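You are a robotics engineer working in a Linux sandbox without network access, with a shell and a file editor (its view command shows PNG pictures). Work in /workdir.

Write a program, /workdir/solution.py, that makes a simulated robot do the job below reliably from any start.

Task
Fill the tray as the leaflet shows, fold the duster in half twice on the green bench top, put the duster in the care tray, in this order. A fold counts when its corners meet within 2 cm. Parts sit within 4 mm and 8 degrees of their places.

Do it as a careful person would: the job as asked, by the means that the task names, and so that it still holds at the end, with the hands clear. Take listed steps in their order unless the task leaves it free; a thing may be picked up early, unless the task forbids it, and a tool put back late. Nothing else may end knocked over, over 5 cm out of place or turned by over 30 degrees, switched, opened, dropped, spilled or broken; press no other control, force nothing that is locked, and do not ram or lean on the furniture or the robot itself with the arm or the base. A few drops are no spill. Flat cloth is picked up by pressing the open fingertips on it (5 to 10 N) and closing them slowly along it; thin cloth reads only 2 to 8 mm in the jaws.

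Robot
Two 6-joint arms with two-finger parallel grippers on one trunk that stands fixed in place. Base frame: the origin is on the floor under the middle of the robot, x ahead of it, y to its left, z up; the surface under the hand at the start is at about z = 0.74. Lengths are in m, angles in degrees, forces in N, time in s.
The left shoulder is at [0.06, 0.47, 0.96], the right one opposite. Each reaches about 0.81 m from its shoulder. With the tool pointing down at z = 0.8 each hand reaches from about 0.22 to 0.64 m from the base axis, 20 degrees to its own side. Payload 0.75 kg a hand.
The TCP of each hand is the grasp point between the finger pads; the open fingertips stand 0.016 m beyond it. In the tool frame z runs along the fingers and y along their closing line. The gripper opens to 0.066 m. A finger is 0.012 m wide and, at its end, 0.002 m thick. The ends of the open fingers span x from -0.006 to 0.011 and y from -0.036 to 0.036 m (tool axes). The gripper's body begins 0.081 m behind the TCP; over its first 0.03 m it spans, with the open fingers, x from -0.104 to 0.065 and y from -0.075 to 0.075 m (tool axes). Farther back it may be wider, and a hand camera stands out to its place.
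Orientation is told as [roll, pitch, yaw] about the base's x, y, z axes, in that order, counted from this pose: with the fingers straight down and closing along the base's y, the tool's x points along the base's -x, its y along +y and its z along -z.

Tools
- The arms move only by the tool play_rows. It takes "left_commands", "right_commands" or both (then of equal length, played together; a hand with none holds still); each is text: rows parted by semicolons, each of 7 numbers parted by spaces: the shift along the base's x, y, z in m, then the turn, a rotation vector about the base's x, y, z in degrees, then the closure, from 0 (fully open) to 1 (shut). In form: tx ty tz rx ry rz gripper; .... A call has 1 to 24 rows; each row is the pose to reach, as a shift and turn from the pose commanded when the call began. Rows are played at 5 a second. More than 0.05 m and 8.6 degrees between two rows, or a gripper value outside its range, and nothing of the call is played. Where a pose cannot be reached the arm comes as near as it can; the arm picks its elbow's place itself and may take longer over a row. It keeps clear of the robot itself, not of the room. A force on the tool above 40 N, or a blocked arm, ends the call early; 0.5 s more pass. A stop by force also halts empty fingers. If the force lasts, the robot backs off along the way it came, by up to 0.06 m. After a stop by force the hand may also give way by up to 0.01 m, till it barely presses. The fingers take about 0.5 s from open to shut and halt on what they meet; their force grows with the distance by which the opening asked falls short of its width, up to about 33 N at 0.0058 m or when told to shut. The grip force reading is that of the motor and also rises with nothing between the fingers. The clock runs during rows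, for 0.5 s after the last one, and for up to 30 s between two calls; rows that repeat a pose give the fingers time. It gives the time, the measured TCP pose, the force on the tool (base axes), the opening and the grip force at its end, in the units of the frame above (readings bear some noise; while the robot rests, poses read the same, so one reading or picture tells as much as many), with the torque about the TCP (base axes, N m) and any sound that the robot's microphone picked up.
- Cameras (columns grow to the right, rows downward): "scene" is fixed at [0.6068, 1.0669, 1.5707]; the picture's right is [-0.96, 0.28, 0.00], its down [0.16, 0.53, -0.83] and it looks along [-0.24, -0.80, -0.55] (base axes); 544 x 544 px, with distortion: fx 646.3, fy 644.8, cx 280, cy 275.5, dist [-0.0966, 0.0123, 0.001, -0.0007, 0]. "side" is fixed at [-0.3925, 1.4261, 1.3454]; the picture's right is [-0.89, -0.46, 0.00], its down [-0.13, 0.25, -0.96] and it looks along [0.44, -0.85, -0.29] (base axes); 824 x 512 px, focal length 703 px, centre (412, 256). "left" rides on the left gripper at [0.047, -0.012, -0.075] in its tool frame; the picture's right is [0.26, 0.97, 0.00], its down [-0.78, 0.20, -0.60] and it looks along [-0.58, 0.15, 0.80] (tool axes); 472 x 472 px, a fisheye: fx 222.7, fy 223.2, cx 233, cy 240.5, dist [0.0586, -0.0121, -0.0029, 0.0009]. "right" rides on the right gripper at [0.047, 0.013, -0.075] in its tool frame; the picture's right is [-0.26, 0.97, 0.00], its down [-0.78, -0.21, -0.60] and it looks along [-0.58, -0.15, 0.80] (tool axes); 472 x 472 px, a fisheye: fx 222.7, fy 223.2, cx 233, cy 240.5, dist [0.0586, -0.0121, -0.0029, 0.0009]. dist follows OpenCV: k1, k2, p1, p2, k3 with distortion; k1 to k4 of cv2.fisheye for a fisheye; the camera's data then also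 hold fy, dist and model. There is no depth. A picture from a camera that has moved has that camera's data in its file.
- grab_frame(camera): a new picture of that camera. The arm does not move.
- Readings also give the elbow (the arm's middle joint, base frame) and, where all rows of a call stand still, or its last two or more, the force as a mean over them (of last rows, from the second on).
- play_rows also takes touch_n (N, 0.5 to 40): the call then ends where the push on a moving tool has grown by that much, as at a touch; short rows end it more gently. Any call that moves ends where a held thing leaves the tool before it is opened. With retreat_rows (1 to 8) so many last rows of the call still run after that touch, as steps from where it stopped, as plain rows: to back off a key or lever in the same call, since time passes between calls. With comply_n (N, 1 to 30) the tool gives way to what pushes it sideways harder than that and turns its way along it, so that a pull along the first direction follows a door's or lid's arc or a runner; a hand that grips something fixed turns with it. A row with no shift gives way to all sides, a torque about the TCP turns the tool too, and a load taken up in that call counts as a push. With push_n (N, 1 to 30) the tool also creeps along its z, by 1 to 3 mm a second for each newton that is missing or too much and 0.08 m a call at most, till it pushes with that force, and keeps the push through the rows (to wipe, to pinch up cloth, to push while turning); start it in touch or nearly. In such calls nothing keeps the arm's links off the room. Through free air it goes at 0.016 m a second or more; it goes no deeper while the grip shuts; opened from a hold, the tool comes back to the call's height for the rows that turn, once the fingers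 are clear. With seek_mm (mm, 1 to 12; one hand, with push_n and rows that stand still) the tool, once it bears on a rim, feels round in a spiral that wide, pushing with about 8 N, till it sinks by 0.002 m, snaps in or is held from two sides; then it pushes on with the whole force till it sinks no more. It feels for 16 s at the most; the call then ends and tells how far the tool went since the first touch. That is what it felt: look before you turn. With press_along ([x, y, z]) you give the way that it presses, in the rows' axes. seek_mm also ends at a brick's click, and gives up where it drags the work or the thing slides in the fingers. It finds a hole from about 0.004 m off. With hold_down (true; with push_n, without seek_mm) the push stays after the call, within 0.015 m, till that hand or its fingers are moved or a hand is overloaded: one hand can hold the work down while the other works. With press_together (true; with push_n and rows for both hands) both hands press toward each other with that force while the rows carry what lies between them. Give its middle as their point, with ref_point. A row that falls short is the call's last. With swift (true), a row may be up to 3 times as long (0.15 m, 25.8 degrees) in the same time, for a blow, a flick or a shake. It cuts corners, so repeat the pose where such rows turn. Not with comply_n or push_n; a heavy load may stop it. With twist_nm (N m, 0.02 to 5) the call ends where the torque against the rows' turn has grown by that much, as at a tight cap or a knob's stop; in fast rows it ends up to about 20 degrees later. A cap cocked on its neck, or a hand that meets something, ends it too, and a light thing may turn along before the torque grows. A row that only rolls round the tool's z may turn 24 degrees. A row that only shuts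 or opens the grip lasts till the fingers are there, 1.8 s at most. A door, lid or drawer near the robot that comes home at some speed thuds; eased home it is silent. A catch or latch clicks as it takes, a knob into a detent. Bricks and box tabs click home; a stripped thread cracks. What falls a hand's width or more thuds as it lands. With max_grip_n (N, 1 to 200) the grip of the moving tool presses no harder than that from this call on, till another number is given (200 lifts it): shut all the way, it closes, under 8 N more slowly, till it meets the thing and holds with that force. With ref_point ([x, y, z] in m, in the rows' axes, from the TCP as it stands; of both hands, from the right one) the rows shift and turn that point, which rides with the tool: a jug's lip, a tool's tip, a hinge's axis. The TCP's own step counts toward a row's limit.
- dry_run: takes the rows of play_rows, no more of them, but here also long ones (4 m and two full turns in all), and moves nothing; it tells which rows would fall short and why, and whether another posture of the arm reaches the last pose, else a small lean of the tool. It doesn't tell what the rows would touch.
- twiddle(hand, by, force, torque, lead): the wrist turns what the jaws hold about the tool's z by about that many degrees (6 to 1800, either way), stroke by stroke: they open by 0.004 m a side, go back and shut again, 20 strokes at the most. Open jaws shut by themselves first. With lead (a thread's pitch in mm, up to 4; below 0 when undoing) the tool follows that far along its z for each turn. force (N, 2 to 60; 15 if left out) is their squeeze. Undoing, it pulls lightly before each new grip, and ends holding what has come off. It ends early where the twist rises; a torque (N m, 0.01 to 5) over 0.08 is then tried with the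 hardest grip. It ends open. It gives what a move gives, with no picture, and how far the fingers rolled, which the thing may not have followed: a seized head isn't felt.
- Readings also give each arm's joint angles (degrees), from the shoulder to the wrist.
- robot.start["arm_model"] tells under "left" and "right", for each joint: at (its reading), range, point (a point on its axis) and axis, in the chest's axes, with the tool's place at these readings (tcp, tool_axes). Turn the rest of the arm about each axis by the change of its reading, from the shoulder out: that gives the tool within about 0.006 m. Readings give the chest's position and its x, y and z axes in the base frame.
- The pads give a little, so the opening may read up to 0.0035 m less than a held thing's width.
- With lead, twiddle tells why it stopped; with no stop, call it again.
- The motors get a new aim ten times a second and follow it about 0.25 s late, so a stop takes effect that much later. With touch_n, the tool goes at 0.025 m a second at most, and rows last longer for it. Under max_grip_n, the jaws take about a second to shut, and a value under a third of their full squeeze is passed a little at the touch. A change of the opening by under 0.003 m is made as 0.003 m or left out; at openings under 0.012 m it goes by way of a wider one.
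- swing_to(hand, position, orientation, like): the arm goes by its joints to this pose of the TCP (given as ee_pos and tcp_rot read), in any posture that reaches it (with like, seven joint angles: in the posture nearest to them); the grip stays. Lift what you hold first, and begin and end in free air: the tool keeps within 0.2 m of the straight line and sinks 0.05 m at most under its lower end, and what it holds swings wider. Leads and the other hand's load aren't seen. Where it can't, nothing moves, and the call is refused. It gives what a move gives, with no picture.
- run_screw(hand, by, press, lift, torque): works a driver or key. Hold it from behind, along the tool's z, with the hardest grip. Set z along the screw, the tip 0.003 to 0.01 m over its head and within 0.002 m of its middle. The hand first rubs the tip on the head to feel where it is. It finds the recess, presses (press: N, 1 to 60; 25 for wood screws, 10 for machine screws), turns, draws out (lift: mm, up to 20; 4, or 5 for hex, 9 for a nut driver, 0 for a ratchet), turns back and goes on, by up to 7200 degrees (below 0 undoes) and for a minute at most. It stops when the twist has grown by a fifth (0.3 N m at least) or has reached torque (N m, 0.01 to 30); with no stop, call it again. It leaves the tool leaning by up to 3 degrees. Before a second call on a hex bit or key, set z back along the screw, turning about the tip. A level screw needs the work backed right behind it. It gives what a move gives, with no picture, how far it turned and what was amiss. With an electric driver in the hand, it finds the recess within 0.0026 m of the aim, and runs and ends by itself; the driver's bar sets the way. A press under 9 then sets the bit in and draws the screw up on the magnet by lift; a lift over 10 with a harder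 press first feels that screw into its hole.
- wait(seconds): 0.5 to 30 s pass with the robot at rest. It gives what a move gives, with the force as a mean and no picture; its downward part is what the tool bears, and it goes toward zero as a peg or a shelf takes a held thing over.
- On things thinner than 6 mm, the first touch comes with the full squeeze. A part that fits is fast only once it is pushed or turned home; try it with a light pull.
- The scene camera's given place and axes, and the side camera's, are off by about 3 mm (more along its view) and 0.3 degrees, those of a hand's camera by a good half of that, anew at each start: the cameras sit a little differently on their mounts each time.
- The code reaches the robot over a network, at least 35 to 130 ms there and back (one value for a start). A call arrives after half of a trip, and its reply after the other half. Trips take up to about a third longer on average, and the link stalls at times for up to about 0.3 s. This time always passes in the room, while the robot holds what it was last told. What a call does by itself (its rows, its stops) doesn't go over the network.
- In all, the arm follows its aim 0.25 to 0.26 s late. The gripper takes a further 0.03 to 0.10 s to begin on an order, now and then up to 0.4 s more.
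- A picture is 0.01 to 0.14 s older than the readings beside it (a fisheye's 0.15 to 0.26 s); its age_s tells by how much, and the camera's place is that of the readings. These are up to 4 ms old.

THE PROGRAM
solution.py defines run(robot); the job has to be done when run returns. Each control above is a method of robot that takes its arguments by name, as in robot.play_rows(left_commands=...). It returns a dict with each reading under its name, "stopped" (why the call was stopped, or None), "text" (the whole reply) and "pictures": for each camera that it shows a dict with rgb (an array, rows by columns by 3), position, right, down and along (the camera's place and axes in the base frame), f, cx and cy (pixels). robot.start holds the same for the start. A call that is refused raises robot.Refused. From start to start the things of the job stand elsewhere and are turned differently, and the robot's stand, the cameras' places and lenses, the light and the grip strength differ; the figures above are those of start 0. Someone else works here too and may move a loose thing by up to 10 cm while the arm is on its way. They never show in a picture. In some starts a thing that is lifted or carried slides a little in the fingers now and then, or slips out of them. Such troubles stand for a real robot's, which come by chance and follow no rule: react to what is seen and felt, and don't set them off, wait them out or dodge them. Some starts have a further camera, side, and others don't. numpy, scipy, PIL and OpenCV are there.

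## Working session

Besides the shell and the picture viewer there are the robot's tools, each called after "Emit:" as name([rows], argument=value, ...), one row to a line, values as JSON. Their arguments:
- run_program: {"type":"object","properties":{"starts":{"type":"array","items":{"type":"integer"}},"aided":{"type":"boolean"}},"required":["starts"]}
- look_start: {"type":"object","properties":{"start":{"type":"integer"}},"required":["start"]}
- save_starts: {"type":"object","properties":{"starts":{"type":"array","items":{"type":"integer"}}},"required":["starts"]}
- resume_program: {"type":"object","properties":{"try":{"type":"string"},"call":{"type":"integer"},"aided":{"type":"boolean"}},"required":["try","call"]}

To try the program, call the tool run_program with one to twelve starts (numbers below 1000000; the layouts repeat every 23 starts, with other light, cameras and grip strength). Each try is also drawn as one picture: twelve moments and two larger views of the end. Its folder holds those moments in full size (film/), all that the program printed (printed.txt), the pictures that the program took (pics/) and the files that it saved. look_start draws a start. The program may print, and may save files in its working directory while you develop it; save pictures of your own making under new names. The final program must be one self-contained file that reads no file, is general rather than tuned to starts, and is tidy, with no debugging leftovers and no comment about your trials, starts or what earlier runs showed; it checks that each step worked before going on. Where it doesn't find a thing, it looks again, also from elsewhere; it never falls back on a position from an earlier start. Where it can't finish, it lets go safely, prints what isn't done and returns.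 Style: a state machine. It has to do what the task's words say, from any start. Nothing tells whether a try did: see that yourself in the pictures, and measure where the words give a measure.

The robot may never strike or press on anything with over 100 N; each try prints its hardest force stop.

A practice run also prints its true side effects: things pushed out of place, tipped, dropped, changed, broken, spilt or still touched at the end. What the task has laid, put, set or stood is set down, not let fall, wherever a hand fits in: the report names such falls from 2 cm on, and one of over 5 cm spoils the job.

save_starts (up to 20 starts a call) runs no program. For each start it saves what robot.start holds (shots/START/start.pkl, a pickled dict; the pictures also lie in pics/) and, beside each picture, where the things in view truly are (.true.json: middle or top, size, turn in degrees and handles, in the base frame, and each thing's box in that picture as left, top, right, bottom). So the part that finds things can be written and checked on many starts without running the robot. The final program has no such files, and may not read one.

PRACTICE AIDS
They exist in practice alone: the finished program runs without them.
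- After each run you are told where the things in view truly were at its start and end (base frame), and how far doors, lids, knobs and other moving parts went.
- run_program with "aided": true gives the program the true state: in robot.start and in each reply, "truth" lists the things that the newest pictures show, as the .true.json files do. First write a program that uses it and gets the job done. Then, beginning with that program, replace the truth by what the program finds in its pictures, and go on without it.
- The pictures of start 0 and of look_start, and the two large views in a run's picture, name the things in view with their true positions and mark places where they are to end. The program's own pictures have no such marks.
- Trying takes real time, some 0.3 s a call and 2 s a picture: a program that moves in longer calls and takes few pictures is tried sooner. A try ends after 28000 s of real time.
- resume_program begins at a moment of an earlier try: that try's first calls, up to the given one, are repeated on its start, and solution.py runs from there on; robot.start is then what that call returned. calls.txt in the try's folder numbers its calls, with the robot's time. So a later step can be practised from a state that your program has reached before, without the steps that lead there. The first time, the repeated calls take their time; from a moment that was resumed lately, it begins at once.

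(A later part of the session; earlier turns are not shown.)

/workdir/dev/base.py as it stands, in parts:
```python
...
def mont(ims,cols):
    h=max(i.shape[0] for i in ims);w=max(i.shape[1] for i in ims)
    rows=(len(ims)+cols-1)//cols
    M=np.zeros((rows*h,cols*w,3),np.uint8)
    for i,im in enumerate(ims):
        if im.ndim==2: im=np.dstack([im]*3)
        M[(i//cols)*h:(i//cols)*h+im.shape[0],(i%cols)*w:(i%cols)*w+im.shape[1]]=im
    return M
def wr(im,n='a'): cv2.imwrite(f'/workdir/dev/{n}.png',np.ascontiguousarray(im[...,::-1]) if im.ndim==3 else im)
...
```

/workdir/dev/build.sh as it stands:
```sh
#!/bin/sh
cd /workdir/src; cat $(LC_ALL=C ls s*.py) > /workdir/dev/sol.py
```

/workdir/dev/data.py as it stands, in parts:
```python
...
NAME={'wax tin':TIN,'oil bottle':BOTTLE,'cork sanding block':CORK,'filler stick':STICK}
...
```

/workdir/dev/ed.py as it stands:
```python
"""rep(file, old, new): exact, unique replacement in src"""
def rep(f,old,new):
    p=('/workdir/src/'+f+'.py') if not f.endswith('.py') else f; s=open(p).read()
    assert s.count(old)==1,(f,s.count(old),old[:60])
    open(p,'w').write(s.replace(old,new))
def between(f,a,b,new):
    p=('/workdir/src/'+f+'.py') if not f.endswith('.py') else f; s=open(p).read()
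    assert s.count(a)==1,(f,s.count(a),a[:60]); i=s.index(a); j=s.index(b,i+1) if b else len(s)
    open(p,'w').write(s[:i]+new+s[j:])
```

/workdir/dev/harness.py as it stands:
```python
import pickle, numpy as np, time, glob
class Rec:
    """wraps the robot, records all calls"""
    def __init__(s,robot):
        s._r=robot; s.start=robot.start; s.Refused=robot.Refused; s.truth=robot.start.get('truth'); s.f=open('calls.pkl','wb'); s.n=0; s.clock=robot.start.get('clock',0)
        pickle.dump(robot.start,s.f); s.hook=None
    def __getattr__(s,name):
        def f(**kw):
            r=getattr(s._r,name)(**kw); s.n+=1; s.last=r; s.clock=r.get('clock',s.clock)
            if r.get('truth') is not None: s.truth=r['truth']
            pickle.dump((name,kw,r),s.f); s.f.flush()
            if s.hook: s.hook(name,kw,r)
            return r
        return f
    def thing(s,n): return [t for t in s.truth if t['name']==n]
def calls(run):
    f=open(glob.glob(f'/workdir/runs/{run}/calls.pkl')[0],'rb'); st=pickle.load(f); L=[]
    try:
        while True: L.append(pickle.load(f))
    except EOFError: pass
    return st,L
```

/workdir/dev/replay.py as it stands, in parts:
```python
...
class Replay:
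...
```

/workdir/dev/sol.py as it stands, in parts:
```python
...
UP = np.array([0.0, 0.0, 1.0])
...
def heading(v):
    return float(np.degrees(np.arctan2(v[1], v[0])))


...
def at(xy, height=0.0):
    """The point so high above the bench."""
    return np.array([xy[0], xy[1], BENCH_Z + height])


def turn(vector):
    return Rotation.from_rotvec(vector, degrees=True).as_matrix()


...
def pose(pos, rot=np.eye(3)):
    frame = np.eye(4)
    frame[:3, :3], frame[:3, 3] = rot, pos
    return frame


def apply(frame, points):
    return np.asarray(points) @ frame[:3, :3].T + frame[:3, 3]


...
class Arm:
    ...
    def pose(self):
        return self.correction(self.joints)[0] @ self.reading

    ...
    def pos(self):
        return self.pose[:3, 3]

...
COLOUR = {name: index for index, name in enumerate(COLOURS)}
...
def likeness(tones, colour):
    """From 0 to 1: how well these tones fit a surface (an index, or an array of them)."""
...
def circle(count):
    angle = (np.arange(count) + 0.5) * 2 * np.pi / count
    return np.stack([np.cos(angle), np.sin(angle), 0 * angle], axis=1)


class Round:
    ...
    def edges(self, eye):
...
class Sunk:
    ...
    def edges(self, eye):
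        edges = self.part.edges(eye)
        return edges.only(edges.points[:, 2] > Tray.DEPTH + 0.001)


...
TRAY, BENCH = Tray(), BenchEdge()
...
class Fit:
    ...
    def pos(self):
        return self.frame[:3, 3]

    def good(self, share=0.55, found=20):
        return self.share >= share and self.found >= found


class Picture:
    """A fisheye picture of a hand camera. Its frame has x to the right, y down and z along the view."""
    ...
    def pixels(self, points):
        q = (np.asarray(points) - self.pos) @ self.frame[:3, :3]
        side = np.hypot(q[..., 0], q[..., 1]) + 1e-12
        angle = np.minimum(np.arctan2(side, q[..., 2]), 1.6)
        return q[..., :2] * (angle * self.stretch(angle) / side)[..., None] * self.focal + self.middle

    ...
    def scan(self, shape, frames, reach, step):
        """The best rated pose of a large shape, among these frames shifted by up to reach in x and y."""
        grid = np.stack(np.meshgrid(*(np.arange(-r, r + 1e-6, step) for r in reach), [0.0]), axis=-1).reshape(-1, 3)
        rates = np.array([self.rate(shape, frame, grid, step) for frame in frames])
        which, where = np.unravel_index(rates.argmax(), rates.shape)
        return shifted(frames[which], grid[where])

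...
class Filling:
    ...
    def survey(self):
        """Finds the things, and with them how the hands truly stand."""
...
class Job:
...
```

```bash
cd /workdir && sed -n 250,400p src/s2_body.py; grep -n "def find_bench_edge" -A32 src/s2_body.py
```

```text
        self.shape = shape
        self.frame = pose(at(frame[:3, 3]), turn(UP * heading(frame[:3, 0])))
        self.first = self.frame
        self.quality, self.sightings = 0.0, 0

    @property
    def pos(self):
        return self.frame[:3, 3]


class Atlas:
    """Fits the arms' models and the things' places together, so that all pictures of resting things agree."""

    JITTER = np.array([0.0007] * 3 + [0.15] * 3)     # what the arms' models leave unexplained
    GATE = 30

    def __init__(self, arms):
        self.arms = arms
        self.terms = len(Arm.SPREAD)
        self.marks, self.views = [], []
        self.doubt = np.diag(np.tile(Arm.SPREAD, 2) ** 2)

    def hand(self, view):
        correction, slope = view["arm"].correction(view["joints"])
        return correction @ view["reading"], slope

    def evidence(self, view, sightings):
        """For each sighting: its misses, and their slopes by all unknowns and by the hand's pose."""
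        hand, by_terms = self.hand(view)
        camera = hand @ view["mount"]
        first = self.terms * self.arms.index(view["arm"])
        for mark, seen, root, rest in sightings:
            seen, root = camera @ seen, root @ np.kron(np.eye(2), camera[:3, :3].T)
            by_hand = -root.copy()
            by_hand[:, 3:] -= root[:, :3] @ np.radians(np.cross(np.eye(3), seen[:3, 3] - hand[:3, 3])).T
            slope = np.zeros((6, len(self.doubt)))
            slope[:, first:first + self.terms] = by_hand @ by_terms
            place = 2 * self.terms + 3 * self.marks.index(mark)
            slope[:, place:place + 3] = root[:, [0, 1, 5]]
            yield root @ offset(seen, mark.frame) - rest, slope, by_hand * self.JITTER

    def solve(self, rounds):
        for _ in range(rounds):
            loose = [[0.1, 0.1, 0.01 if isinstance(mark.shape, Round) else 10] for mark in self.marks]
            spread = np.concatenate([Arm.SPREAD] * 2 + loose)
            state = np.concatenate([arm.errors for arm in self.arms] + [offset(m.first, m.frame)[[0, 1, 5]] for m in self.marks])
            normal, pull = np.diag(1 / spread ** 2), -state / spread ** 2
            for view in self.views:
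                if view["sightings"]:
                    miss, slope, jitter = (np.concatenate(c) for c in zip(*self.evidence(view, view["sightings"])))
                    weight = np.linalg.inv(np.diag(np.repeat(view["distrust"], 6)) + jitter @ jitter.T)
                    normal, pull = normal + slope.T @ weight @ slope, pull - slope.T @ weight @ miss
                    view["last"] = miss, slope, weight
            self.doubt = np.linalg.inv(normal)
            step = self.doubt @ pull
            for view in self.views:
                if view["sightings"]:
                    miss, slope, weight = view["last"]
                    left = (weight @ (miss + slope @ step)).reshape(-1, 6) * np.array(view["distrust"])[:, None]
                    view["distrust"] = list(1 + (left ** 2).sum(axis=1) / 6)
            for i, arm in enumerate(self.arms):
                arm.errors = arm.errors + step[i * self.terms:(i + 1) * self.terms]
            for mark, (x, y, yaw) in zip(self.marks, step[2 * self.terms:].reshape(-1, 3)):
                mark.frame = nudged(mark.frame, np.array([x, y, 0, 0, 0, yaw]))

    def surprise(self, view, sighting):
        miss, slope, jitter = next(self.evidence(view, [sighting]))
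        return miss @ np.linalg.solve(np.eye(6) + jitter @ jitter.T + slope @ self.doubt @ slope.T, miss)

    def add(self, picture, fits, known):
        """Takes in a picture's fits and gives the mark of each: one of the known ones, or a new one.

        The picture and the fits are moved to where the models now put them."""
        view = dict(arm=picture.arm, joints=picture.joints, reading=picture.reading, mount=picture.mount, sightings=[], distrust=[])
        self.views.append(view)
        to_camera, axes = inverse(picture.frame), np.kron(np.eye(2), picture.frame[:3, :3])
        marks = {}
        for batch in ([f for f in fits if f.shape is not STICK], [f for f in fits if f.shape is STICK]):
            for fit in batch:
                seen = (to_camera @ fit.frame, fit.root @ axes, fit.rest)
                rated = [(self.surprise(view, (m, *seen)), m) for m in known if m.shape is fit.shape and m not in marks.values()]
                surprise, mark = min(rated, key=lambda r: r[0], default=(np.inf, None))
                if surprise > self.GATE:
                    mark = Mark(fit.shape, self.hand(view)[0] @ picture.mount @ seen[0])
                    self.marks.append(mark)
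                    self.doubt = np.pad(self.doubt, (0, 3))
                mark.quality, mark.sightings, marks[fit] = max(mark.quality, fit.rate * fit.share), mark.sightings + 1, mark
                view["sightings"].append((mark, *seen))
                view["distrust"].append(1.0)
            if batch:
                self.solve(3 if len(self.views) < 12 else 1)
        picture.place(self.hand(view)[0])
        for fit in fits:
            fit.frame = picture.frame @ to_camera @ fit.frame
        return [marks[fit] for fit in fits]


# ---------------------------------------------------------------- motion

class Body:
    """Moves both arms. All poses are true ones, as far as the arms' models know them."""

    def __init__(self, robot):
        self.robot = robot
        self.left, self.right = Arm("left", robot.start), Arm("right", robot.start)
        self.arms = (self.left, self.right)

    def call(self, control, **arguments):
        try:
            reply = getattr(self.robot, control)(**arguments)
        except self.robot.Refused as refusal:
            raise Setback(f"{control} was refused: {refusal}")
        if "left_ee_pos" in reply:
            for arm in self.arms:
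                arm.read(reply)
        return reply

    def picture(self, arm):
        return Picture(self.call("grab_frame", camera=arm.side)["pictures"][arm.side], arm)

    def play(self, rows, **options):
        """Plays rows of (read pose, opening) for each arm; tells why they ended early, if they did."""
        origin = {arm: arm.reading for arm in rows}
        for first in range(0, len(next(iter(rows.values()))), 24):
            commands = {}
            for arm, steps in rows.items():
                steps = steps[first:first + 24]
                numbers = [np.r_[offset(origin[arm], frame), np.clip(1 - width / FULL_OPEN, 0, 1)] for frame, width in steps]
                commands[arm.side + "_commands"] = ";".join(" ".join(f"{x:.5f}" for x in row) for row in numbers)
                origin[arm], arm.aim_width = steps[-1]
            reply = self.call("play_rows", **commands, **options)
            short = [f"{key}: {why}" for key, why in reply.items() if "out of reach" in key]
            if reply["stopped"] or short:
                return reply["stopped"] or short[0]
        return None

    def move(self, paths, step=0.04, swing=8.0, rest=0, **options):
        """Takes each arm through its waypoints, all in step. A waypoint is a pose, or a pose and an opening."""
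        legs = {}
        for arm, waypoints in paths.items():
            joints, width, legs[arm] = arm.joints, arm.aim_width, [(arm.reading, arm.aim_width)]
            for waypoint in waypoints:
                target, width = waypoint if isinstance(waypoint, tuple) else (waypoint, width)
                frame, joints = arm.as_read(target, joints)
                legs[arm].append((frame, width))
        rows = {arm: [] for arm in paths}
        for i in range(len(next(iter(paths.values())))):
            steps = {arm: offset(legs[arm][i][0], legs[arm][i + 1][0]) for arm in paths}
            count = int(max(max(dist(s[:3], 0) / step, dist(s[3:], 0) / swing) for s in steps.values())) + 1
            for arm in paths:
                (frame, width), last_width = legs[arm][i], legs[arm][i + 1][1]
238:    def find_bench_edge(self):
239-        frames = [pose(at((0.25, self.pos[1])), turn(UP * yaw)) for yaw in range(-12, 13, 2)]
240-        fit = self.fit(BENCH, self.scan(BENCH, frames, (0.12, 0), 0.005), [0.01, 1e-4, 1e-4, 0.01, 0.01, 3], (6, 4, 2))
241-        return fit if fit.good(0.6, 30) else None
242-
243-
244-# ---------------------------------------------------------------- calibration
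245-
246-class Mark:
247-    """A thing at rest on the bench."""
248-
249-    def __init__(self, shape, frame):
250-        self.shape = shape
251-        self.frame = pose(at(frame[:3, 3]), turn(UP * heading(frame[:3, 0])))
252-        self.first = self.frame
253-        self.quality, self.sightings = 0.0, 0
254-
255-    @property
256-    def pos(self):
257-        return self.frame[:3, 3]
258-
259-
260-class Atlas:
261-    """Fits the arms' models and the things' places together, so that all pictures of resting things agree."""
262-
263-    JITTER = np.array([0.0007] * 3 + [0.15] * 3)     # what the arms' models leave unexplained
264-    GATE = 30
265-
266-    def __init__(self, arms):
267-        self.arms = arms
268-        self.terms = len(Arm.SPREAD)
269-        self.marks, self.views = [], []
270-        self.doubt = np.diag(np.tile(Arm.SPREAD, 2) ** 2)
```

```bash
cd /workdir && for s in 4 5 7; do echo == $s; grep -E "SETBACK|survey|stop|choose" runs/067_start$s/log.txt | cut -c1-170 | awk '{k=$0; sub(/^[0-9]+ [0-9]+ /,"",k); if (k!=p) print; p=k}' | head -32; done; for s in 0 1 3 8 9 10; do echo == $s; sed '/FILLED/q' runs/067_start$s/log.txt | grep -E "SETBACK" | cut -c1-120; done
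```

```text
== 4
24 35 SETBACK the tray or the bench's edge was not found
603 886    survey oi[389.5034   4.2279]0.79 co[320.6065 165.0672]0.62 wa[392.7184 317.0425]0.64 fi[457.9097 446.0993]0.87 fi[277.5262 299.8725]0.82 ca[ 425.7595 -382.4863
605 889    choose wax tin left [392.7184 317.0425] yaw -25 lean 15 False
619 911      stop stopped in row 7 (left hand): the force on the tool changed by as much as was asked; the commanded pose now li
625 920    choose wax tin right [311.7037 -72.2195] yaw 58 lean 0 True
643 949      stop stopped in row 6 (right hand): the force on the tool changed by as much as was asked; the commanded pose now l
650 959    choose oil bottle left [389.8059   4.4217] yaw -55 lean 15 False
665 983      stop stopped in row 9 (left hand): the force on the tool changed by as much as was asked; the commanded pose now li
671 991    choose oil bottle right [299.3591  10.1462] yaw 64 lean 0 True
692 1028      stop stopped in row 6 (right hand): the force on the tool changed by as much as was asked; the commanded pose now l
699 1036    choose cork block left [320.8246 165.2328] yaw -49 lean 15 False
713 1054      stop stopped in row 6 (left hand): the force on the tool changed by as much as was asked; the commanded pose now li
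719 1062    choose cork block right [311.0596  29.2622] yaw 63 lean 0 True
737 1093      stop stopped in row 6 (right hand): the force on the tool changed by as much as was asked; the commanded pose now l
744 1102    choose filler stick left [277.6377 299.9521] yaw -38 lean 15 False
759 1124      stop stopped in row 6 (left hand): the force on the tool changed by as much as was asked; the commanded pose now li
765 1132    choose filler stick right [300.5232  26.0604] yaw 64 lean 0 True
== 5
24 37 SETBACK the tray or the bench's edge was not found
378 579    survey oi[350.8975 163.3825]0.78 wa[334.9532  85.7187]0.62 fi[296.4043 249.3107]0.83 co[476.6464 437.889 ]0.65 fi[386.4336 439.2034]0.82 ca[ 429.8937 -376.4583
380 582    choose wax tin left [334.9532  85.7187] yaw 21 lean 25 False
395 607      stop stopped in row 7 (left hand): the force on the tool changed by as much as was asked; the commanded pose now li
401 616    choose wax tin right [331.3973 -21.2244] yaw 59 lean 0 True
419 646      stop stopped in row 6 (right hand): the force on the tool changed by as much as was asked; the commanded pose now l
426 656    choose oil bottle left [349.9639 163.137 ] yaw -47 lean 15 False
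441 680      stop stopped in row 6 (left hand): the force on the tool changed by as much as was asked; the commanded pose now li
447 689    choose oil bottle right [323.0038  14.7895] yaw 62 lean 0 True
465 721      stop stopped in row 6 (right hand): the force on the tool changed by as much as was asked; the commanded pose now l
472 730    choose cork block left [475.882  437.1132] yaw -4 lean 15 False
486 752      stop stopped in row 7 (left hand): the force on the tool changed by as much as was asked; the commanded pose now li
492 761    choose cork block right [321.8771  18.3568] yaw 62 lean 0 True
510 792      stop stopped in row 6 (right hand): the force on the tool changed by as much as was asked; the commanded pose now l
517 802    choose filler stick left [295.4006 249.1209] yaw -43 lean 15 False
532 824      stop stopped in row 6 (left hand): the force on the tool changed by as much as was asked; the commanded pose now li
538 832    choose filler stick right [302.5836  24.466 ] yaw 64 lean 0 True
555 862      stop stopped in row 6 (right hand): the force on the tool changed by as much as was asked; the commanded pose now l
562 871    choose filler stick left [385.3895 438.4027] yaw -6 lean 15 False
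576 891      stop stopped in row 5 (left hand): the force on the tool changed by as much as was asked; the commanded pose now li
582 899    choose filler stick right [302.8792  26.1836] yaw 64 lean 0 True
601 934      stop stopped in row 6 (right hand): the force on the tool changed by as much as was asked; the commanded pose now l
== 7
24 36 SETBACK the tray or the bench's edge was not found
1178 1749    survey co[353.6503 306.4701]0.58 wa[327.8292 383.4275]0.68 oi[323.1339 480.7112]0.74 fi[594.214  413.0275]0.86 fi[385.0618 512.3631]0.83 ca[ 428.9152 -271.45
1180 1752    choose wax tin left [327.8292 383.4275] yaw -3 lean 15 False
1187 1758    choose wax tin left [316.8356 369.7577] yaw -51 lean 0 False
== 0
24 36 SETBACK the tray or the bench's edge was not found
49 72 SETBACK the tray or the bench's edge was not found
91 129 SETBACK stopped in row 5 (left hand): the held thing left the tool; the commanded pose is now the measured one
128 179 SETBACK stopped in row 5 (right hand): the held thing left the tool; the commanded pose is now the measured one
== 1
24 36 SETBACK the tray or the bench's edge was not found
49 73 SETBACK the tray or the bench's edge was not found
74 110 SETBACK the tray or the bench's edge was not found
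99 147 SETBACK the tray or the bench's edge was not found
124 184 SETBACK the tray or the bench's edge was not found
149 221 SETBACK the tray or the bench's edge was not found
286 437 SETBACK stopped in row 15 (left hand): the held thing left the tool; the commanded pose is now the measured one
== 3
24 36 SETBACK the tray or the bench's edge was not found
49 72 SETBACK the tray or the bench's edge was not found
== 8
24 36 SETBACK the tray or the bench's edge was not found
49 72 SETBACK the tray or the bench's edge was not found
74 108 SETBACK the tray or the bench's edge was not found
99 144 SETBACK the tray or the bench's edge was not found
124 180 SETBACK the tray or the bench's edge was not found
149 217 SETBACK the tray or the bench's edge was not found
174 253 SETBACK the tray or the bench's edge was not found
199 290 SETBACK the tray or the bench's edge was not found
224 327 SETBACK the tray or the bench's edge was not found
249 364 SETBACK the tray or the bench's edge was not found
274 402 SETBACK the tray or the bench's edge was not found
299 439 SETBACK the tray or the bench's edge was not found
324 476 SETBACK the tray or the bench's edge was not found
== 9
24 36 SETBACK the tray or the bench's edge was not found
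49 72 SETBACK the tray or the bench's edge was not found
74 108 SETBACK the tray or the bench's edge was not found
99 144 SETBACK the tray or the bench's edge was not found
124 181 SETBACK the tray or the bench's edge was not found
149 217 SETBACK the tray or the bench's edge was not found
174 254 SETBACK the tray or the bench's edge was not found
199 291 SETBACK the tray or the bench's edge was not found
224 327 SETBACK the tray or the bench's edge was not found
249 364 SETBACK the tray or the bench's edge was not found
274 401 SETBACK the tray or the bench's edge was not found
299 438 SETBACK the tray or the bench's edge was not found
== 10
24 34 SETBACK the tray or the bench's edge was not found
49 69 SETBACK the tray or the bench's edge was not found
74 103 SETBACK the tray or the bench's edge was not found
```

```bash
cd /workdir/dev && cat replay.py; grep -n "def front" -A8 /tmp/src_ctx8/s5_cloth.py; grep -n "class Bench" -A22 ../src/s1b_shapes.py; sed -n 95,150p ../src/s2_body.py; cat > t30.py <<'E'
import sys
from sol import *
from replay import Replay,Stop
np.set_printoptions(precision=1,suppress=True)
for s in sys.argv[1:]:
    job=Job(Replay('067_start'+s))
    try: job.filling.survey()
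    except (Setback,Stop) as e: print(e)
    print(s,job.site.tray is not None,[(m.sightings,(m.pos[:2]*1e3),round(heading(m.frame[:3,0]),1)) for m in job.site.atlas.marks if m.shape is BENCH])
E
python3 t30.py 2 6 0
```

```text
"""feeds a recorded run's pictures to a Site, with the load / filled state the run had"""
from data import *
import copy
class Stop(Exception): pass
class Replay:
    class Refused(Exception): pass
    def __init__(s,run): s.start,s.L=calls(run); s.n=0
    def __getattr__(s,name):
        def f(**kw):
            if s.n>=len(s.L) or s.L[s.n][0]!=name: raise Stop
            s.n+=1; return s.L[s.n-1][2]
        return f
def looks(run):
    """(picture, info) for each look of a replay"""
    r=Replay(run); job=Job(r); out=[]; site=job.site; f=site.look
    def look(arm,**k):
        p,seen=f(arm,**k); p.i=r.n; p.run=run; p.truth=r.L[r.n-1][2].get('truth'); p.maps={}
        p.load=site.load and site.load.arm is arm and (site.load.part.name,site.load.frame.copy()); p.filled=site.filled
        p.tray=site.tray and site.tray.frame.copy(); p.tray_seen=site.tray_seen; p.parts=[(m.shape.name,m.frame.copy()) for m in site.parts]; p.seen=[(m.shape.name,m.frame.copy()) for m in seen]
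        q=copy.copy(p); q.arm=copy.copy(arm); q.rgb=np.uint8(q.rgb); q.tones=None; out.append(q)
        return p,seen
    site.look=look
    try: job.run()
    except Stop: pass
    return out
def wake(q):
    p=copy.copy(q); p.arm=copy.copy(q.arm); p.rgb=np.float32(q.rgb); p.tones=p.colour_tones(); p.maps={}; p.open=p.clear.copy(); return p
BY={p.name:p for p in PARTS}
if __name__=='__main__':
    import sys
    for run in sys.argv[1:]:
        o=looks(run); pickle.dump(o,open(f'/tmp/{run}.pkl','wb')); print(run,len(o))
166:class BenchEdge:
167-    """The bench top's edge toward the robot; it runs along y."""
168-
169-    name = "bench"
170-
171-    def edges(self, eye):
172-        return Edges([straight([0, -0.6, 0], [0, 0.5, 0], [-1, 0, 0], COLOUR["bench"], ANY, 110)])
173-
174-
175-class Fingers:
176-    """The fingers at an opening, in the tool's frame."""
177-
178-    WEDGE = np.array([[-2, 0, 16.4], [9, 0, 16.4], [7.6, 4, 16.8], [36, 0, -59], [-10, 1, -59], [23.3, 35, -59], [-10, 35, -59]]) / 1000
179-    KNUCKLE = np.array([[x, y, z] for x, z in ((-0.02, -0.05), (0.019, -0.036), (0.032, -0.05), (0.034, -0.068), (-0.02, -0.08))
180-                        for y in (0.003, 0.038)])
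181-
182-    def __init__(self, width):
183-        self.width = width
184-
185-    def both(self, points):
186-        return [(points + [0, self.width / 2, 0]) * [1, side, 1] for side in (1, -1)]
187-
188-    def bulk(self):
        view = unit(way.mean(axis=0))
        side = unit(np.cross(view, self.frame[:3, 0] + [0, 0, 0.1]))
        flat = way @ np.array([side, np.cross(view, side)]).T / np.maximum(way @ view, 0.05)[:, None]
        hull = points[cv2.convexHull(flat.astype(np.float32), returnPoints=False)[:, 0]]
        outline = hull[:, None] + (np.roll(hull, -1, axis=0) - hull)[:, None] * np.linspace(0, 1, 8)[:, None]
        outline = [self.pixels(outline.reshape(-1, 3)).round().astype(np.int32)]
        cv2.fillPoly(self.open, outline, 0)
        cv2.polylines(self.open, outline, True, 0, 5)

    def sees(self, points):
        return sample(self.open, self.pixels(np.atleast_2d(points))) > 0

    def match(self, edges, reach, mask):
        """Looks for each edge within reach (px) of where it should be: its pixel, its normal and whether it is there."""
        pixels = self.pixels(edges.points)
        tangent = unit(self.pixels(edges.points + 1e-4 * edges.tangents) - pixels)
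        normal = tangent[:, ::-1] * [1, -1]
        normal *= np.sign(((self.pixels(edges.points + 1e-4 * edges.across) - pixels) * normal).sum(1))[:, None]
        steps = np.arange(-reach - 3.5, reach + 3.6, 0.5)
        line = pixels[:, None] + steps[:, None] * normal[:, None]
        profile = sum(sample(self.rgb, line + side * tangent[:, None]) for side in (-1, 0, 1)) / 3
        change = np.linalg.norm(profile[:, 7:-3] - profile[:, 3:-7], axis=2)
        tones, clear, steps = sample(self.tones, line), sample(mask, line) > 0, steps[5:-5]
        before, after = tones[:, :-10], tones[:, 10:]
        known = (edges.after != ANY)[:, None]
        fitting = likeness(before, edges.before[:, None]) * np.where(
            known, likeness(after, edges.after[:, None]), 1 - 0.8 * likeness(after, edges.before[:, None]))
        peak = (change >= np.roll(change, 1, axis=1)) & (change >= np.roll(change, -1, axis=1))
        score = np.minimum(change, 20 + 0.2 * change) * (0.15 + fitting) * peak * clear[:, 5:-5] * np.exp(-0.5 * (steps / reach) ** 2)
        best = score[:, 2:-2].argmax(axis=1) + 2
        rows, near = np.arange(len(best))[:, None], best[:, None] + np.arange(-2, 3)
        weight = change[rows, near] - change[rows, near].min(axis=1, keepdims=True) + 1e-6
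        shift = (weight * steps[near]).sum(axis=1) / weight.sum(axis=1)
        return pixels + shift[:, None] * normal, normal, score[rows[:, 0], best] > 3.5

    def fit(self, shape, guess, spread, reaches=(4, 3, 2), mask=None):
        """Lays the shape's edges on the picture's. spread: how far off the guess may be, in its own axes."""
        mask = self.open if mask is None else mask
        frame, spread = guess, np.array(spread, float)
        prior = np.kron(np.eye(2), guess[:3, :3].T) / spread[:, None]
        for reach in reaches:
            edges = shape.edges(apply(inverse(frame), self.pos))
            edges = edges.only(sample(mask, self.pixels(apply(frame, edges.points))) > 0)
            if len(edges.points) < 10:
                break
            targets, normals, there = self.match(edges.moved(frame), reach, mask)
            if there.sum() < 8:
                break
            own, targets, normals = edges.points[there], targets[there], normals[there]
            for _ in range(3):
                points = apply(frame, own)
                moved = self.pixels(points + 1e-5 * np.vstack([np.zeros(3), np.eye(3)])[:, None])
                miss = ((targets - moved[0]) * normals).sum(axis=1)
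                slope = ((moved[1:] - moved[0]) * normals).sum(axis=2).T / 1e-5
                slope = np.hstack([slope, np.radians(np.cross(points - frame[:3, 3], slope))])
                weight = 1 / np.sqrt(1 + (3 * miss / reach) ** 2) / (0.12 * np.sqrt(len(miss)))
the tray or the bench's edge was not found
2 True []
the tray or the bench's edge was not found
6 True []
the tray or the bench's edge was not found
0 True [(1, array([231. , 418.8]), -0.2)]
```

```bash
cd /workdir/dev && grep -n "front" /tmp/src_ctx8/*.py | head -5; grep -n "def scan" -A22 ../src/s2_body.py; cat > t30.py <<'E'
import sys
from sol import *
from replay import Replay,Stop
from base import mont,wr
np.set_printoptions(precision=1,suppress=True)
ims=[]
def fbe(self):
    frames = [pose(at((0.25, self.pos[1])), turn(UP * yaw)) for yaw in range(-12, 13, 2)]
    g=self.scan(BENCH, frames, (0.12, 0), 0.005)
    fit = self.fit(BENCH, g, [0.01, 1e-4, 1e-4, 0.01, 0.01, 3], (6, 4, 2))
    print(self.pos,round(g[0,3]*1e3),fit.pos*1e3,round(heading(fit.frame[:3,0]),1),round(fit.share,2),fit.found)
    im=np.uint8(self.rgb).copy()
    for q in self.pixels(apply(fit.frame,BENCH.edges(0).points)): cv2.circle(im,tuple(int(x) for x in np.clip(q,-9,999)),1,(255,0,0),-1)
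    ims.append(im)
    return fit if fit.good(0.6, 30) else None
Picture.find_bench_edge=fbe
for s in sys.argv[1:]:
    job=Job(Replay('067_start'+s))
    try: job.filling.survey()
    except (Setback,Stop) as e: print(e)
wr(mont(ims,4))
E
python3 t30.py 2
```

```text
/tmp/src_ctx8/s1b_shapes.py:154:        front = np.array([self.INSERT_FROM, 0, self.FLOOR if eye[0] < self.INSERT_FROM else self.INSERT_TOP])
/tmp/src_ctx8/s1b_shapes.py:155:        pieces.append(straight(front - [0, inner[1], 0], front + [0, inner[1], 0], [-1, 0, 0], black, wood, 36))
/tmp/src_ctx8/s3b_outline.py:61:    def front(self):
/tmp/src_ctx8/s3b_outline.py:62:        """The x of the bench's front edge, if the pictures show it."""
/tmp/src_ctx8/s5_cloth.py:14:        self.outline = self.spot = self.front = None
211:    def scan(self, shape, frames, reach, step):
212-        """The best rated pose of a large shape, among these frames shifted by up to reach in x and y."""
213-        grid = np.stack(np.meshgrid(*(np.arange(-r, r + 1e-6, step) for r in reach), [0.0]), axis=-1).reshape(-1, 3)
214-        rates = np.array([self.rate(shape, frame, grid, step) for frame in frames])
215-        which, where = np.unravel_index(rates.argmax(), rates.shape)
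216-        return shifted(frames[which], grid[where])
217-
218-    def fit_tray(self, guess):
219-        """The tray, if it is at the guess or was only pushed a little."""
220-        fit = self.fit(TRAY, guess, [0.005, 0.005, 0.0015, 0.5, 0.5, 2], (8, 5, 3, 2))
221-        if not fit.good(0.75, 35):
222-            rough = self.scan(TRAY, [nudged(guess, np.r_[np.zeros(5), yaw]) for yaw in (-3, 0, 3)], (0.024, 0.024), 0.003)
223-            fit = self.fit(TRAY, rough, [0.005, 0.005, 0.003, 1, 1, 2], (8, 5, 3, 2))
224-        return fit if fit.good(0.7, 35) else None
225-
226-    def find_tray(self):
227-        rows, columns = np.nonzero(((self.like(COLOUR["wood"]) > 0.5) & (self.open > 0))[::4, ::4])
228-        spots = self.ground(np.c_[columns, rows] * 4, 0.01)
229-        spots = spots[(spots[:, 0] > 0.25) & (spots[:, 0] < 0.62) & (np.abs(spots[:, 1] - self.pos[1]) < 0.4)]
230-        if len(spots) < 60:
231-            return None
232-        frames = [pose(at(np.median(spots, axis=0)), turn(UP * yaw)) for yaw in range(-24, 25, 6)]
233-        rough = self.scan(TRAY, frames, (0.14, 0.14), 0.014)
[0.3 0.4 1. ] 270 [270. 421. 740.] 12.0 0.0 0
[0.3 0.2 1. ] 280 [280.  226.8 740. ] -4.0 0.0 0
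[0.3 0.1 1. ] 345 [345. 117. 740.] 2.0 0.0 0
[0.4 0.  1. ] 365 [365.   42.3 740. ] 0.0 0.0 0
[ 0.4 -0.   1. ] 365 [365.  -17.2 740. ] 10.0 0.0 0
[ 0.3 -0.2  1. ] 355 [ 355.  -170.1  740. ] -12.0 0.0 0
[ 0.4 -0.3  1.1] 370 [ 370.  -257.5  740. ] -12.0 0.0 0
[ 0.3 -0.5  1.1] 260 [ 260.  -468.7  740. ] 12.0 0.0 0
the tray or the bench's edge was not found
```

View /workdir/dev/a.png

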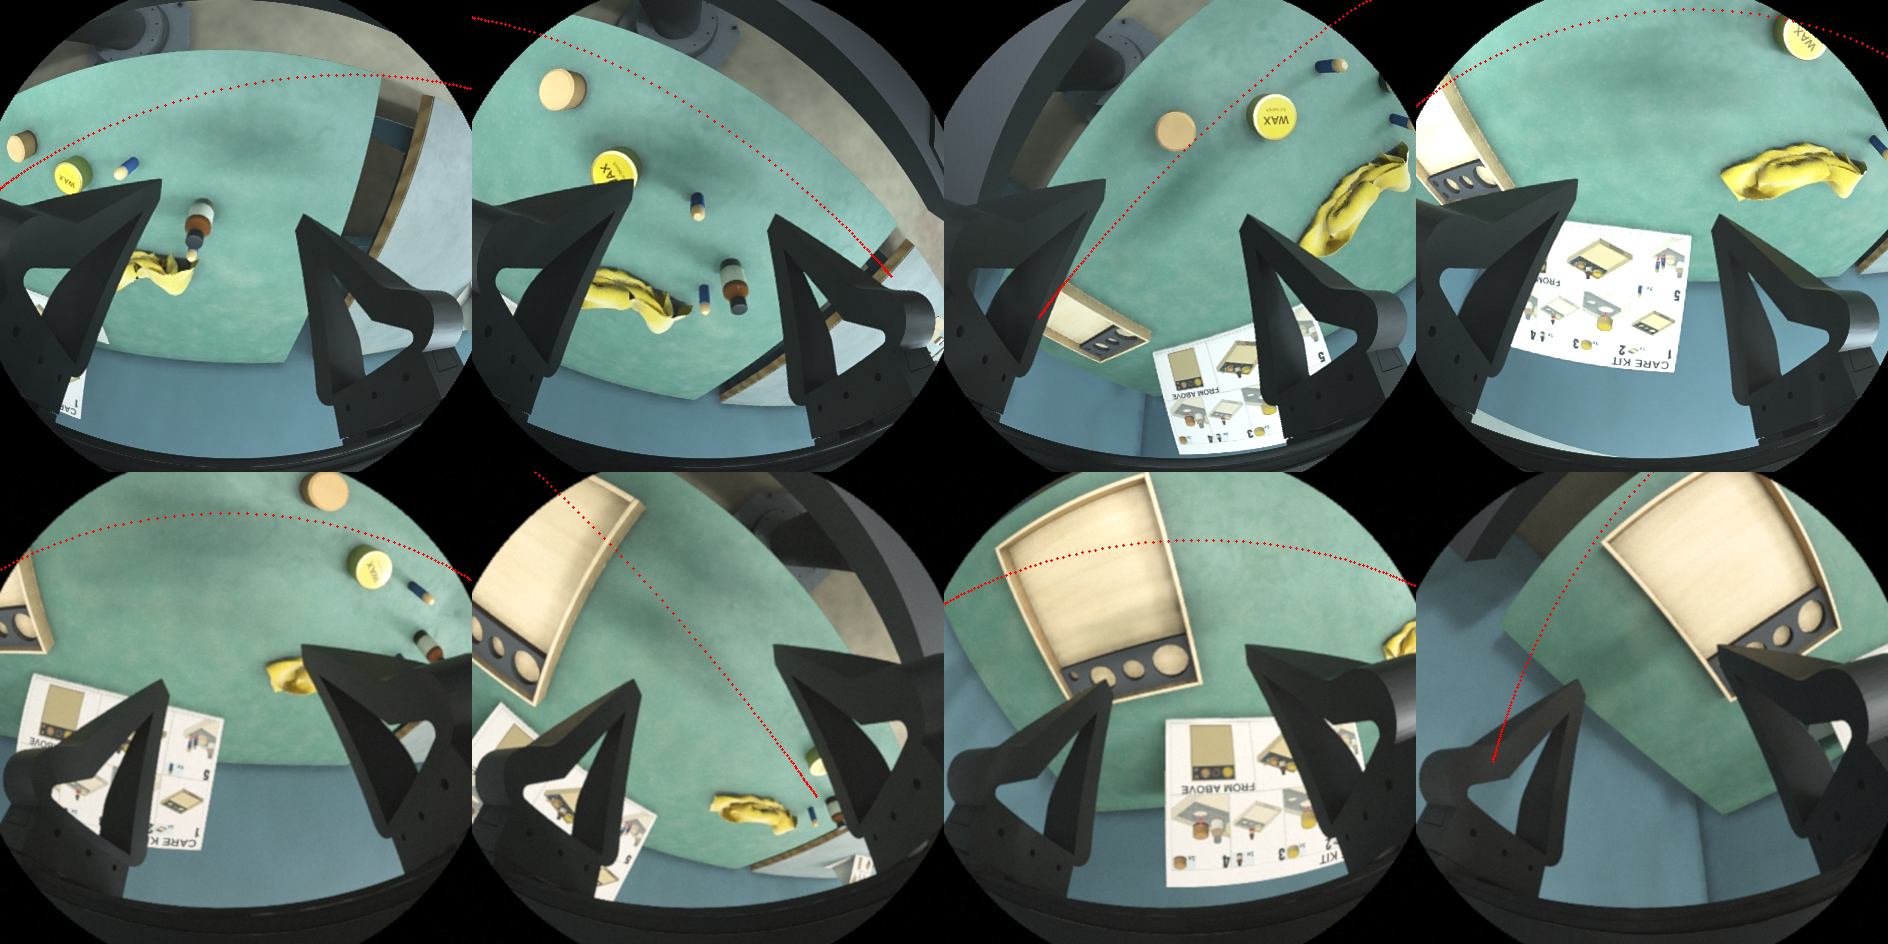

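```bash
cd /workdir/dev && sed -n 56,90p ../src/s2_body.py; sed -n 158,210p ../src/s2_body.py; sed -n 1,45p ../src/s1b_shapes.py
```

```text
            self.arm.bench_tone = np.r_[np.median(green[:, :2], axis=0), np.percentile(green[:, 2], 70)].astype(np.float32)
        return tones if self.arm.bench_tone is None else tones - self.arm.bench_tone

    def like(self, colour):
        if colour not in self.maps:
            self.maps[colour] = likeness(self.tones, colour)
        return self.maps[colour]

    def place(self, hand):
        """Takes the picture as made with the TCP at this pose."""
        self.hand = hand
        self.frame = hand @ self.mount
        self.pos = self.frame[:3, 3]

    def stretch(self, angle):
        return np.polyval(np.r_[self.bend[::-1], 1.0], angle * angle)

    def pixels(self, points):
        q = (np.asarray(points) - self.pos) @ self.frame[:3, :3]
        side = np.hypot(q[..., 0], q[..., 1]) + 1e-12
        angle = np.minimum(np.arctan2(side, q[..., 2]), 1.6)
        return q[..., :2] * (angle * self.stretch(angle) / side)[..., None] * self.focal + self.middle

    def rays(self, pixels):
        m = (np.asarray(pixels, float) - self.middle) / self.focal
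        angle = radius = np.linalg.norm(m, axis=-1) + 1e-12
        for _ in range(5):
            angle = radius / self.stretch(angle)
        q = np.concatenate([m * (np.sin(angle) / radius)[..., None], np.cos(angle)[..., None]], axis=-1)
        return q @ self.frame[:3, :3].T

    def ground(self, pixels, height=0.0):
        """Where these pixels' rays are so high above the bench."""
        rays = self.rays(pixels)
        return self.pos + rays * ((BENCH_Z + height - self.pos[2]) / np.minimum(rays[..., 2], -0.05))[..., None]
        return Fit(shape, guess, np.zeros((6, 6)), np.zeros(6), 0, 0.0)

    def camera_shift(self):
        """How far the camera sits off its stated place, as the open fingers show it; None if they don't."""
        fit = self.fit(Fingers(self.width), self.hand, [0.003] * 3 + [0.01] * 3, (10, 6, 3, 2), self.whole)
        return self.arm.camera_shift - apply(inverse(self.hand), fit.pos) if fit.good(0.75) else None

    def rate(self, shape, frame, shifts, margin):
        """How well the colours on both sides of its edges suit the shape at each of these shifts."""
        edges = shape.edges(apply(inverse(frame), self.pos)).moved(frame)
        edges = edges.only(slice(None, None, len(edges.points) // 60 + 1))
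        across = unit(np.cross(edges.tangents, edges.points - self.pos))
        across *= margin * np.sign((across * edges.across).sum(axis=1))[:, None]
        first, second = (self.pixels(edges.points + side * across + shifts[:, None]) for side in (-1, 1))
        before, after = sample(self.tones, first), sample(self.tones, second)
        beyond = np.maximum(likeness(after, COLOUR["bench"]), 0.5 - 0.5 * likeness(after, edges.before))
        suits = likeness(before, edges.before) * np.where(edges.after == ANY, beyond, likeness(after, edges.after))
        clear = (sample(self.open, first) > 0) & (sample(self.open, second) > 0)
        return (suits * clear).sum(axis=1) / (0.75 * clear.sum(axis=1) + 0.25 * len(across))

    def fit_part(self, part, guess, slack):
        fit = self.fit(part, guess, slack)
        fit.rate = self.rate(part, fit.frame, np.zeros((1, 3)), max(0.0015, 2 * dist(fit.pos, self.pos) / self.focal[0]))[0]
        return fit

    def search(self, part, stances, where, slack):
        """All parts of a kind that the picture shows, best first.

        stances: the poses to try, at x = y = 0; where: tells for points on the bench whether to look there."""
        rows, columns = np.nonzero(((self.like(part.key_colour) > 0.4) & (self.open > 0))[::2, ::2])
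        candidates = []
        for stance in stances:
            key = apply(stance, UP * part.key_height)
            seeds = self.ground(np.c_[columns, rows] * 2, key[2] - BENCH_Z)[:, :2] - key[:2]
            seeds = seeds[where(seeds)]
            tiles = np.floor(seeds / 0.05)
            for tile in np.unique(tiles, axis=0):
                some = seeds[(tiles == tile).all(axis=1)]
                low, high = some.min(axis=0) - 0.008, some.max(axis=0) + 0.008
                frame = shifted(stance, np.r_[(low + high) / 2, 0])
                margin = max(0.002, 2 * dist(frame[:3, 3], self.pos) / self.focal[0])
                grid = np.stack(np.meshgrid(*(np.arange(-h, h, margin) for h in (high - low) / 2), [0.0]), axis=-1).reshape(-1, 3)
                rates = self.rate(part, frame, grid, margin)
                candidates.append((rates.max(), shifted(frame, grid[rates.argmax()])))
        fits = []
        for rate, frame in sorted(candidates, key=lambda c: -c[0])[:8]:
            middle = apply(frame, UP * part.height / 2)
            if rate > 0.7 * part.least and all(dist(middle, apply(f.frame, UP * part.height / 2)) > 1.8 * part.radius for f in fits):
                fit = self.fit_part(part, frame, slack)
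                if fit.good(0.45) and fit.rate > part.least:
                    fits.append(fit)
        return sorted(fits, key=lambda f: -f.rate * f.share)



# ---------------------------------------------------------------- what things look like

# A tone is log(R/G), log(B/G) and log(G), counted from the bench's. A surface's hues lie between two ends,
# its brightness within a range.
COLOURS = {
    "bench": (-0.06, -0.02, 0.05, 0.0, -0.9, 0.25),
    "cloth": (0.27, -0.3, 0.36, -0.85, -0.9, 0.35),
    "lid": (0.25, 0.08, 0.35, -1.4, -0.7, 0.35),
    "brass": (0.25, 0.05, 0.28, -0.55, -1.1, 0.35),
    "mirror": (0.05, -0.22, 0.12, -0.52, -0.8, -0.2),
    "cork": (0.3, -0.1, 0.46, -0.28, -0.7, 0.3),
    "bevel": (0.3, -0.12, 0.46, -0.28, -0.9, 0.3),
    "flank": (0.2, -0.18, 0.48, -0.3, -1.2, 0.1),
    "paper": (0.2, 0.0, 0.64, -0.12, -1.45, -0.2),
    "wax": (0.23, 0.0, 0.34, -0.27, -0.5, 0.35),
    "blue": (-0.02, 0.22, -0.23, 0.45, -1.3, -0.3),
    "amber": (0.33, -0.19, 0.68, -0.5, -1.25, -0.5),
    "label": (0.07, -0.08, 0.22, 0.0, -0.55, 0.25),
    "glass": (-0.04, -0.07, 0.25, -0.14, -1.45, -0.4),
    "cap": (0.07, 0.0, 0.22, 0.09, -1.5, 0.1),
    "black": (0.12, 0.02, 0.24, 0.1, -1.8, -0.6),
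    "wood": (0.29, 0.0, 0.42, -0.27, -0.6, 0.35),
}
COLOUR = {name: index for index, name in enumerate(COLOURS)}
COLOUR_TABLE = np.array(list(COLOURS.values()), np.float32).T
ANY = -1


def likeness(tones, colour):
    """From 0 to 1: how well these tones fit a surface (an index, or an array of them)."""
    red, blue, last_red, last_blue, low, high = COLOUR_TABLE[:, colour]
    span_red, span_blue, red, blue = last_red - red, last_blue - blue, tones[..., 0] - red, tones[..., 1] - blue
    share = np.clip((red * span_red + blue * span_blue) / (span_red ** 2 + span_blue ** 2), 0, 1)
    miss = (red - share * span_red) ** 2 + (blue - share * span_blue) ** 2
    return 1 / (1 + (miss / 0.1 ** 2 + (tones[..., 2] - np.clip(tones[..., 2], low, high)) ** 2 / 0.3 ** 2) ** 2)


class Edges:
    """Points on a thing's edges: each with its tangent, a direction across, and the surfaces before and after."""

    def __init__(self, pieces):
        columns = [[np.broadcast_to(c, np.shape(piece[0])[:2 if i < 3 else 1]) for i, c in enumerate(piece)] for piece in pieces]
        self.points, self.tangents, self.across, self.before, self.after = (np.concatenate(c) for c in zip(*columns))
```

```bash
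cd /workdir/dev && cat > t30.py <<'E'
import sys
from sol import *
from replay import Replay,Stop
from data import NAME
np.set_printoptions(precision=1,suppress=True,linewidth=200)
for s in sys.argv[1:]:
    r=Replay('067_start'+s); job=Job(r)
    try: job.filling.survey()
    except (Setback,Stop) as e: pass
    T=[t for c in r.L[:r.n] for t in (c[2].get('truth') or []) if t['name'] in NAME]
    E=[min((m.pos[:2]-t['centre'][:2] for t in T),key=np.linalg.norm)*1e3 for m in job.site.parts]
    print(s,[(m.sightings,round(m.pos[0]*1e3+1e3*m.frame[1,3]*m.frame[1,0]),round(heading(m.frame[:3,0]),1)) for m in job.site.atlas.marks if m.shape is BENCH],np.round(np.mean(E,0),1),np.round(np.std(E,0),1))
E
python3 t30.py 0 1 2 3 4 5 6 7 8 9 10 11; python3 - <<'E'
from ed import *
rep('s2_body','''beyond = np.maximum(likeness(after, COLOUR["bench"]), 0.5 - 0.5 * likeness(after, edges.before))''','''beyond = np.maximum(likeness(after, COLOUR["bench"]) * (shape is not BENCH), 0.5 - 0.5 * likeness(after, edges.before))''')
E
./build.sh; python3 t30.py 0 1 2 3 4 5 6 7 8 9 10 11
```

```text
0 [(1, 229, -0.2)] [ 2.7 -2.5] [0.4 0.8]
1 [] [4.3 0.8] [0.3 0.4]
2 [] [ 6.6 -0.9] [0.5 0.8]
3 [] [1.5 0.7] [0.7 0.8]
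4 [] [ 6.8 -4.5] [1.  0.6]
5 [] [ 6.5 -0.9] [0.9 0.9]
6 [] [ 4.  -3.3] [1.6 1. ]
7 [] [5.3 3.3] [0.6 0.9]
8 [] [ 0.6 -4.2] [1.6 0.7]
9 [] [ 4.5 -1. ] [0.5 0.7]
10 [] [ 5.6 -1.7] [0.6 0.9]
11 [] [ 1.6 -3.4] [0.5 0.5]
0 [(3, 228, -0.9)] [ 3.6 -5.6] [1.7 1.3]
1 [(5, 268, -2.6)] [  0.8 -11.7] [6.2 1.2]
2 [(3, 234, 0.1)] [ 6.5 -0.5] [0.5 0.8]
3 [(3, 231, 0.6)] [1.6 1.9] [1.  0.8]
4 [(3, 231, -0.2)] [ 4.7 -2.8] [1.  0.6]
5 [(3, 225, -1.6)] [ 5.4 -6.4] [4.2 1.4]
6 [(4, 229, -0.5)] [ 3.9 -2.8] [1.4 1. ]
7 [(4, 226, -1.4)] [ 8.8 -7.9] [2.3 2.9]
8 [(4, 220, -2.3)] [  3.3 -11.4] [4.9 3.2]
9 [(5, 232, -1.2)] [ 6.  -6.3] [2.8 1.1]
10 [(3, 233, -0.4)] [ 5.8 -1.8] [0.5 0.9]
11 [(2, 238, 1.2)] [4.4 0.4] [1.7 1.7]
```

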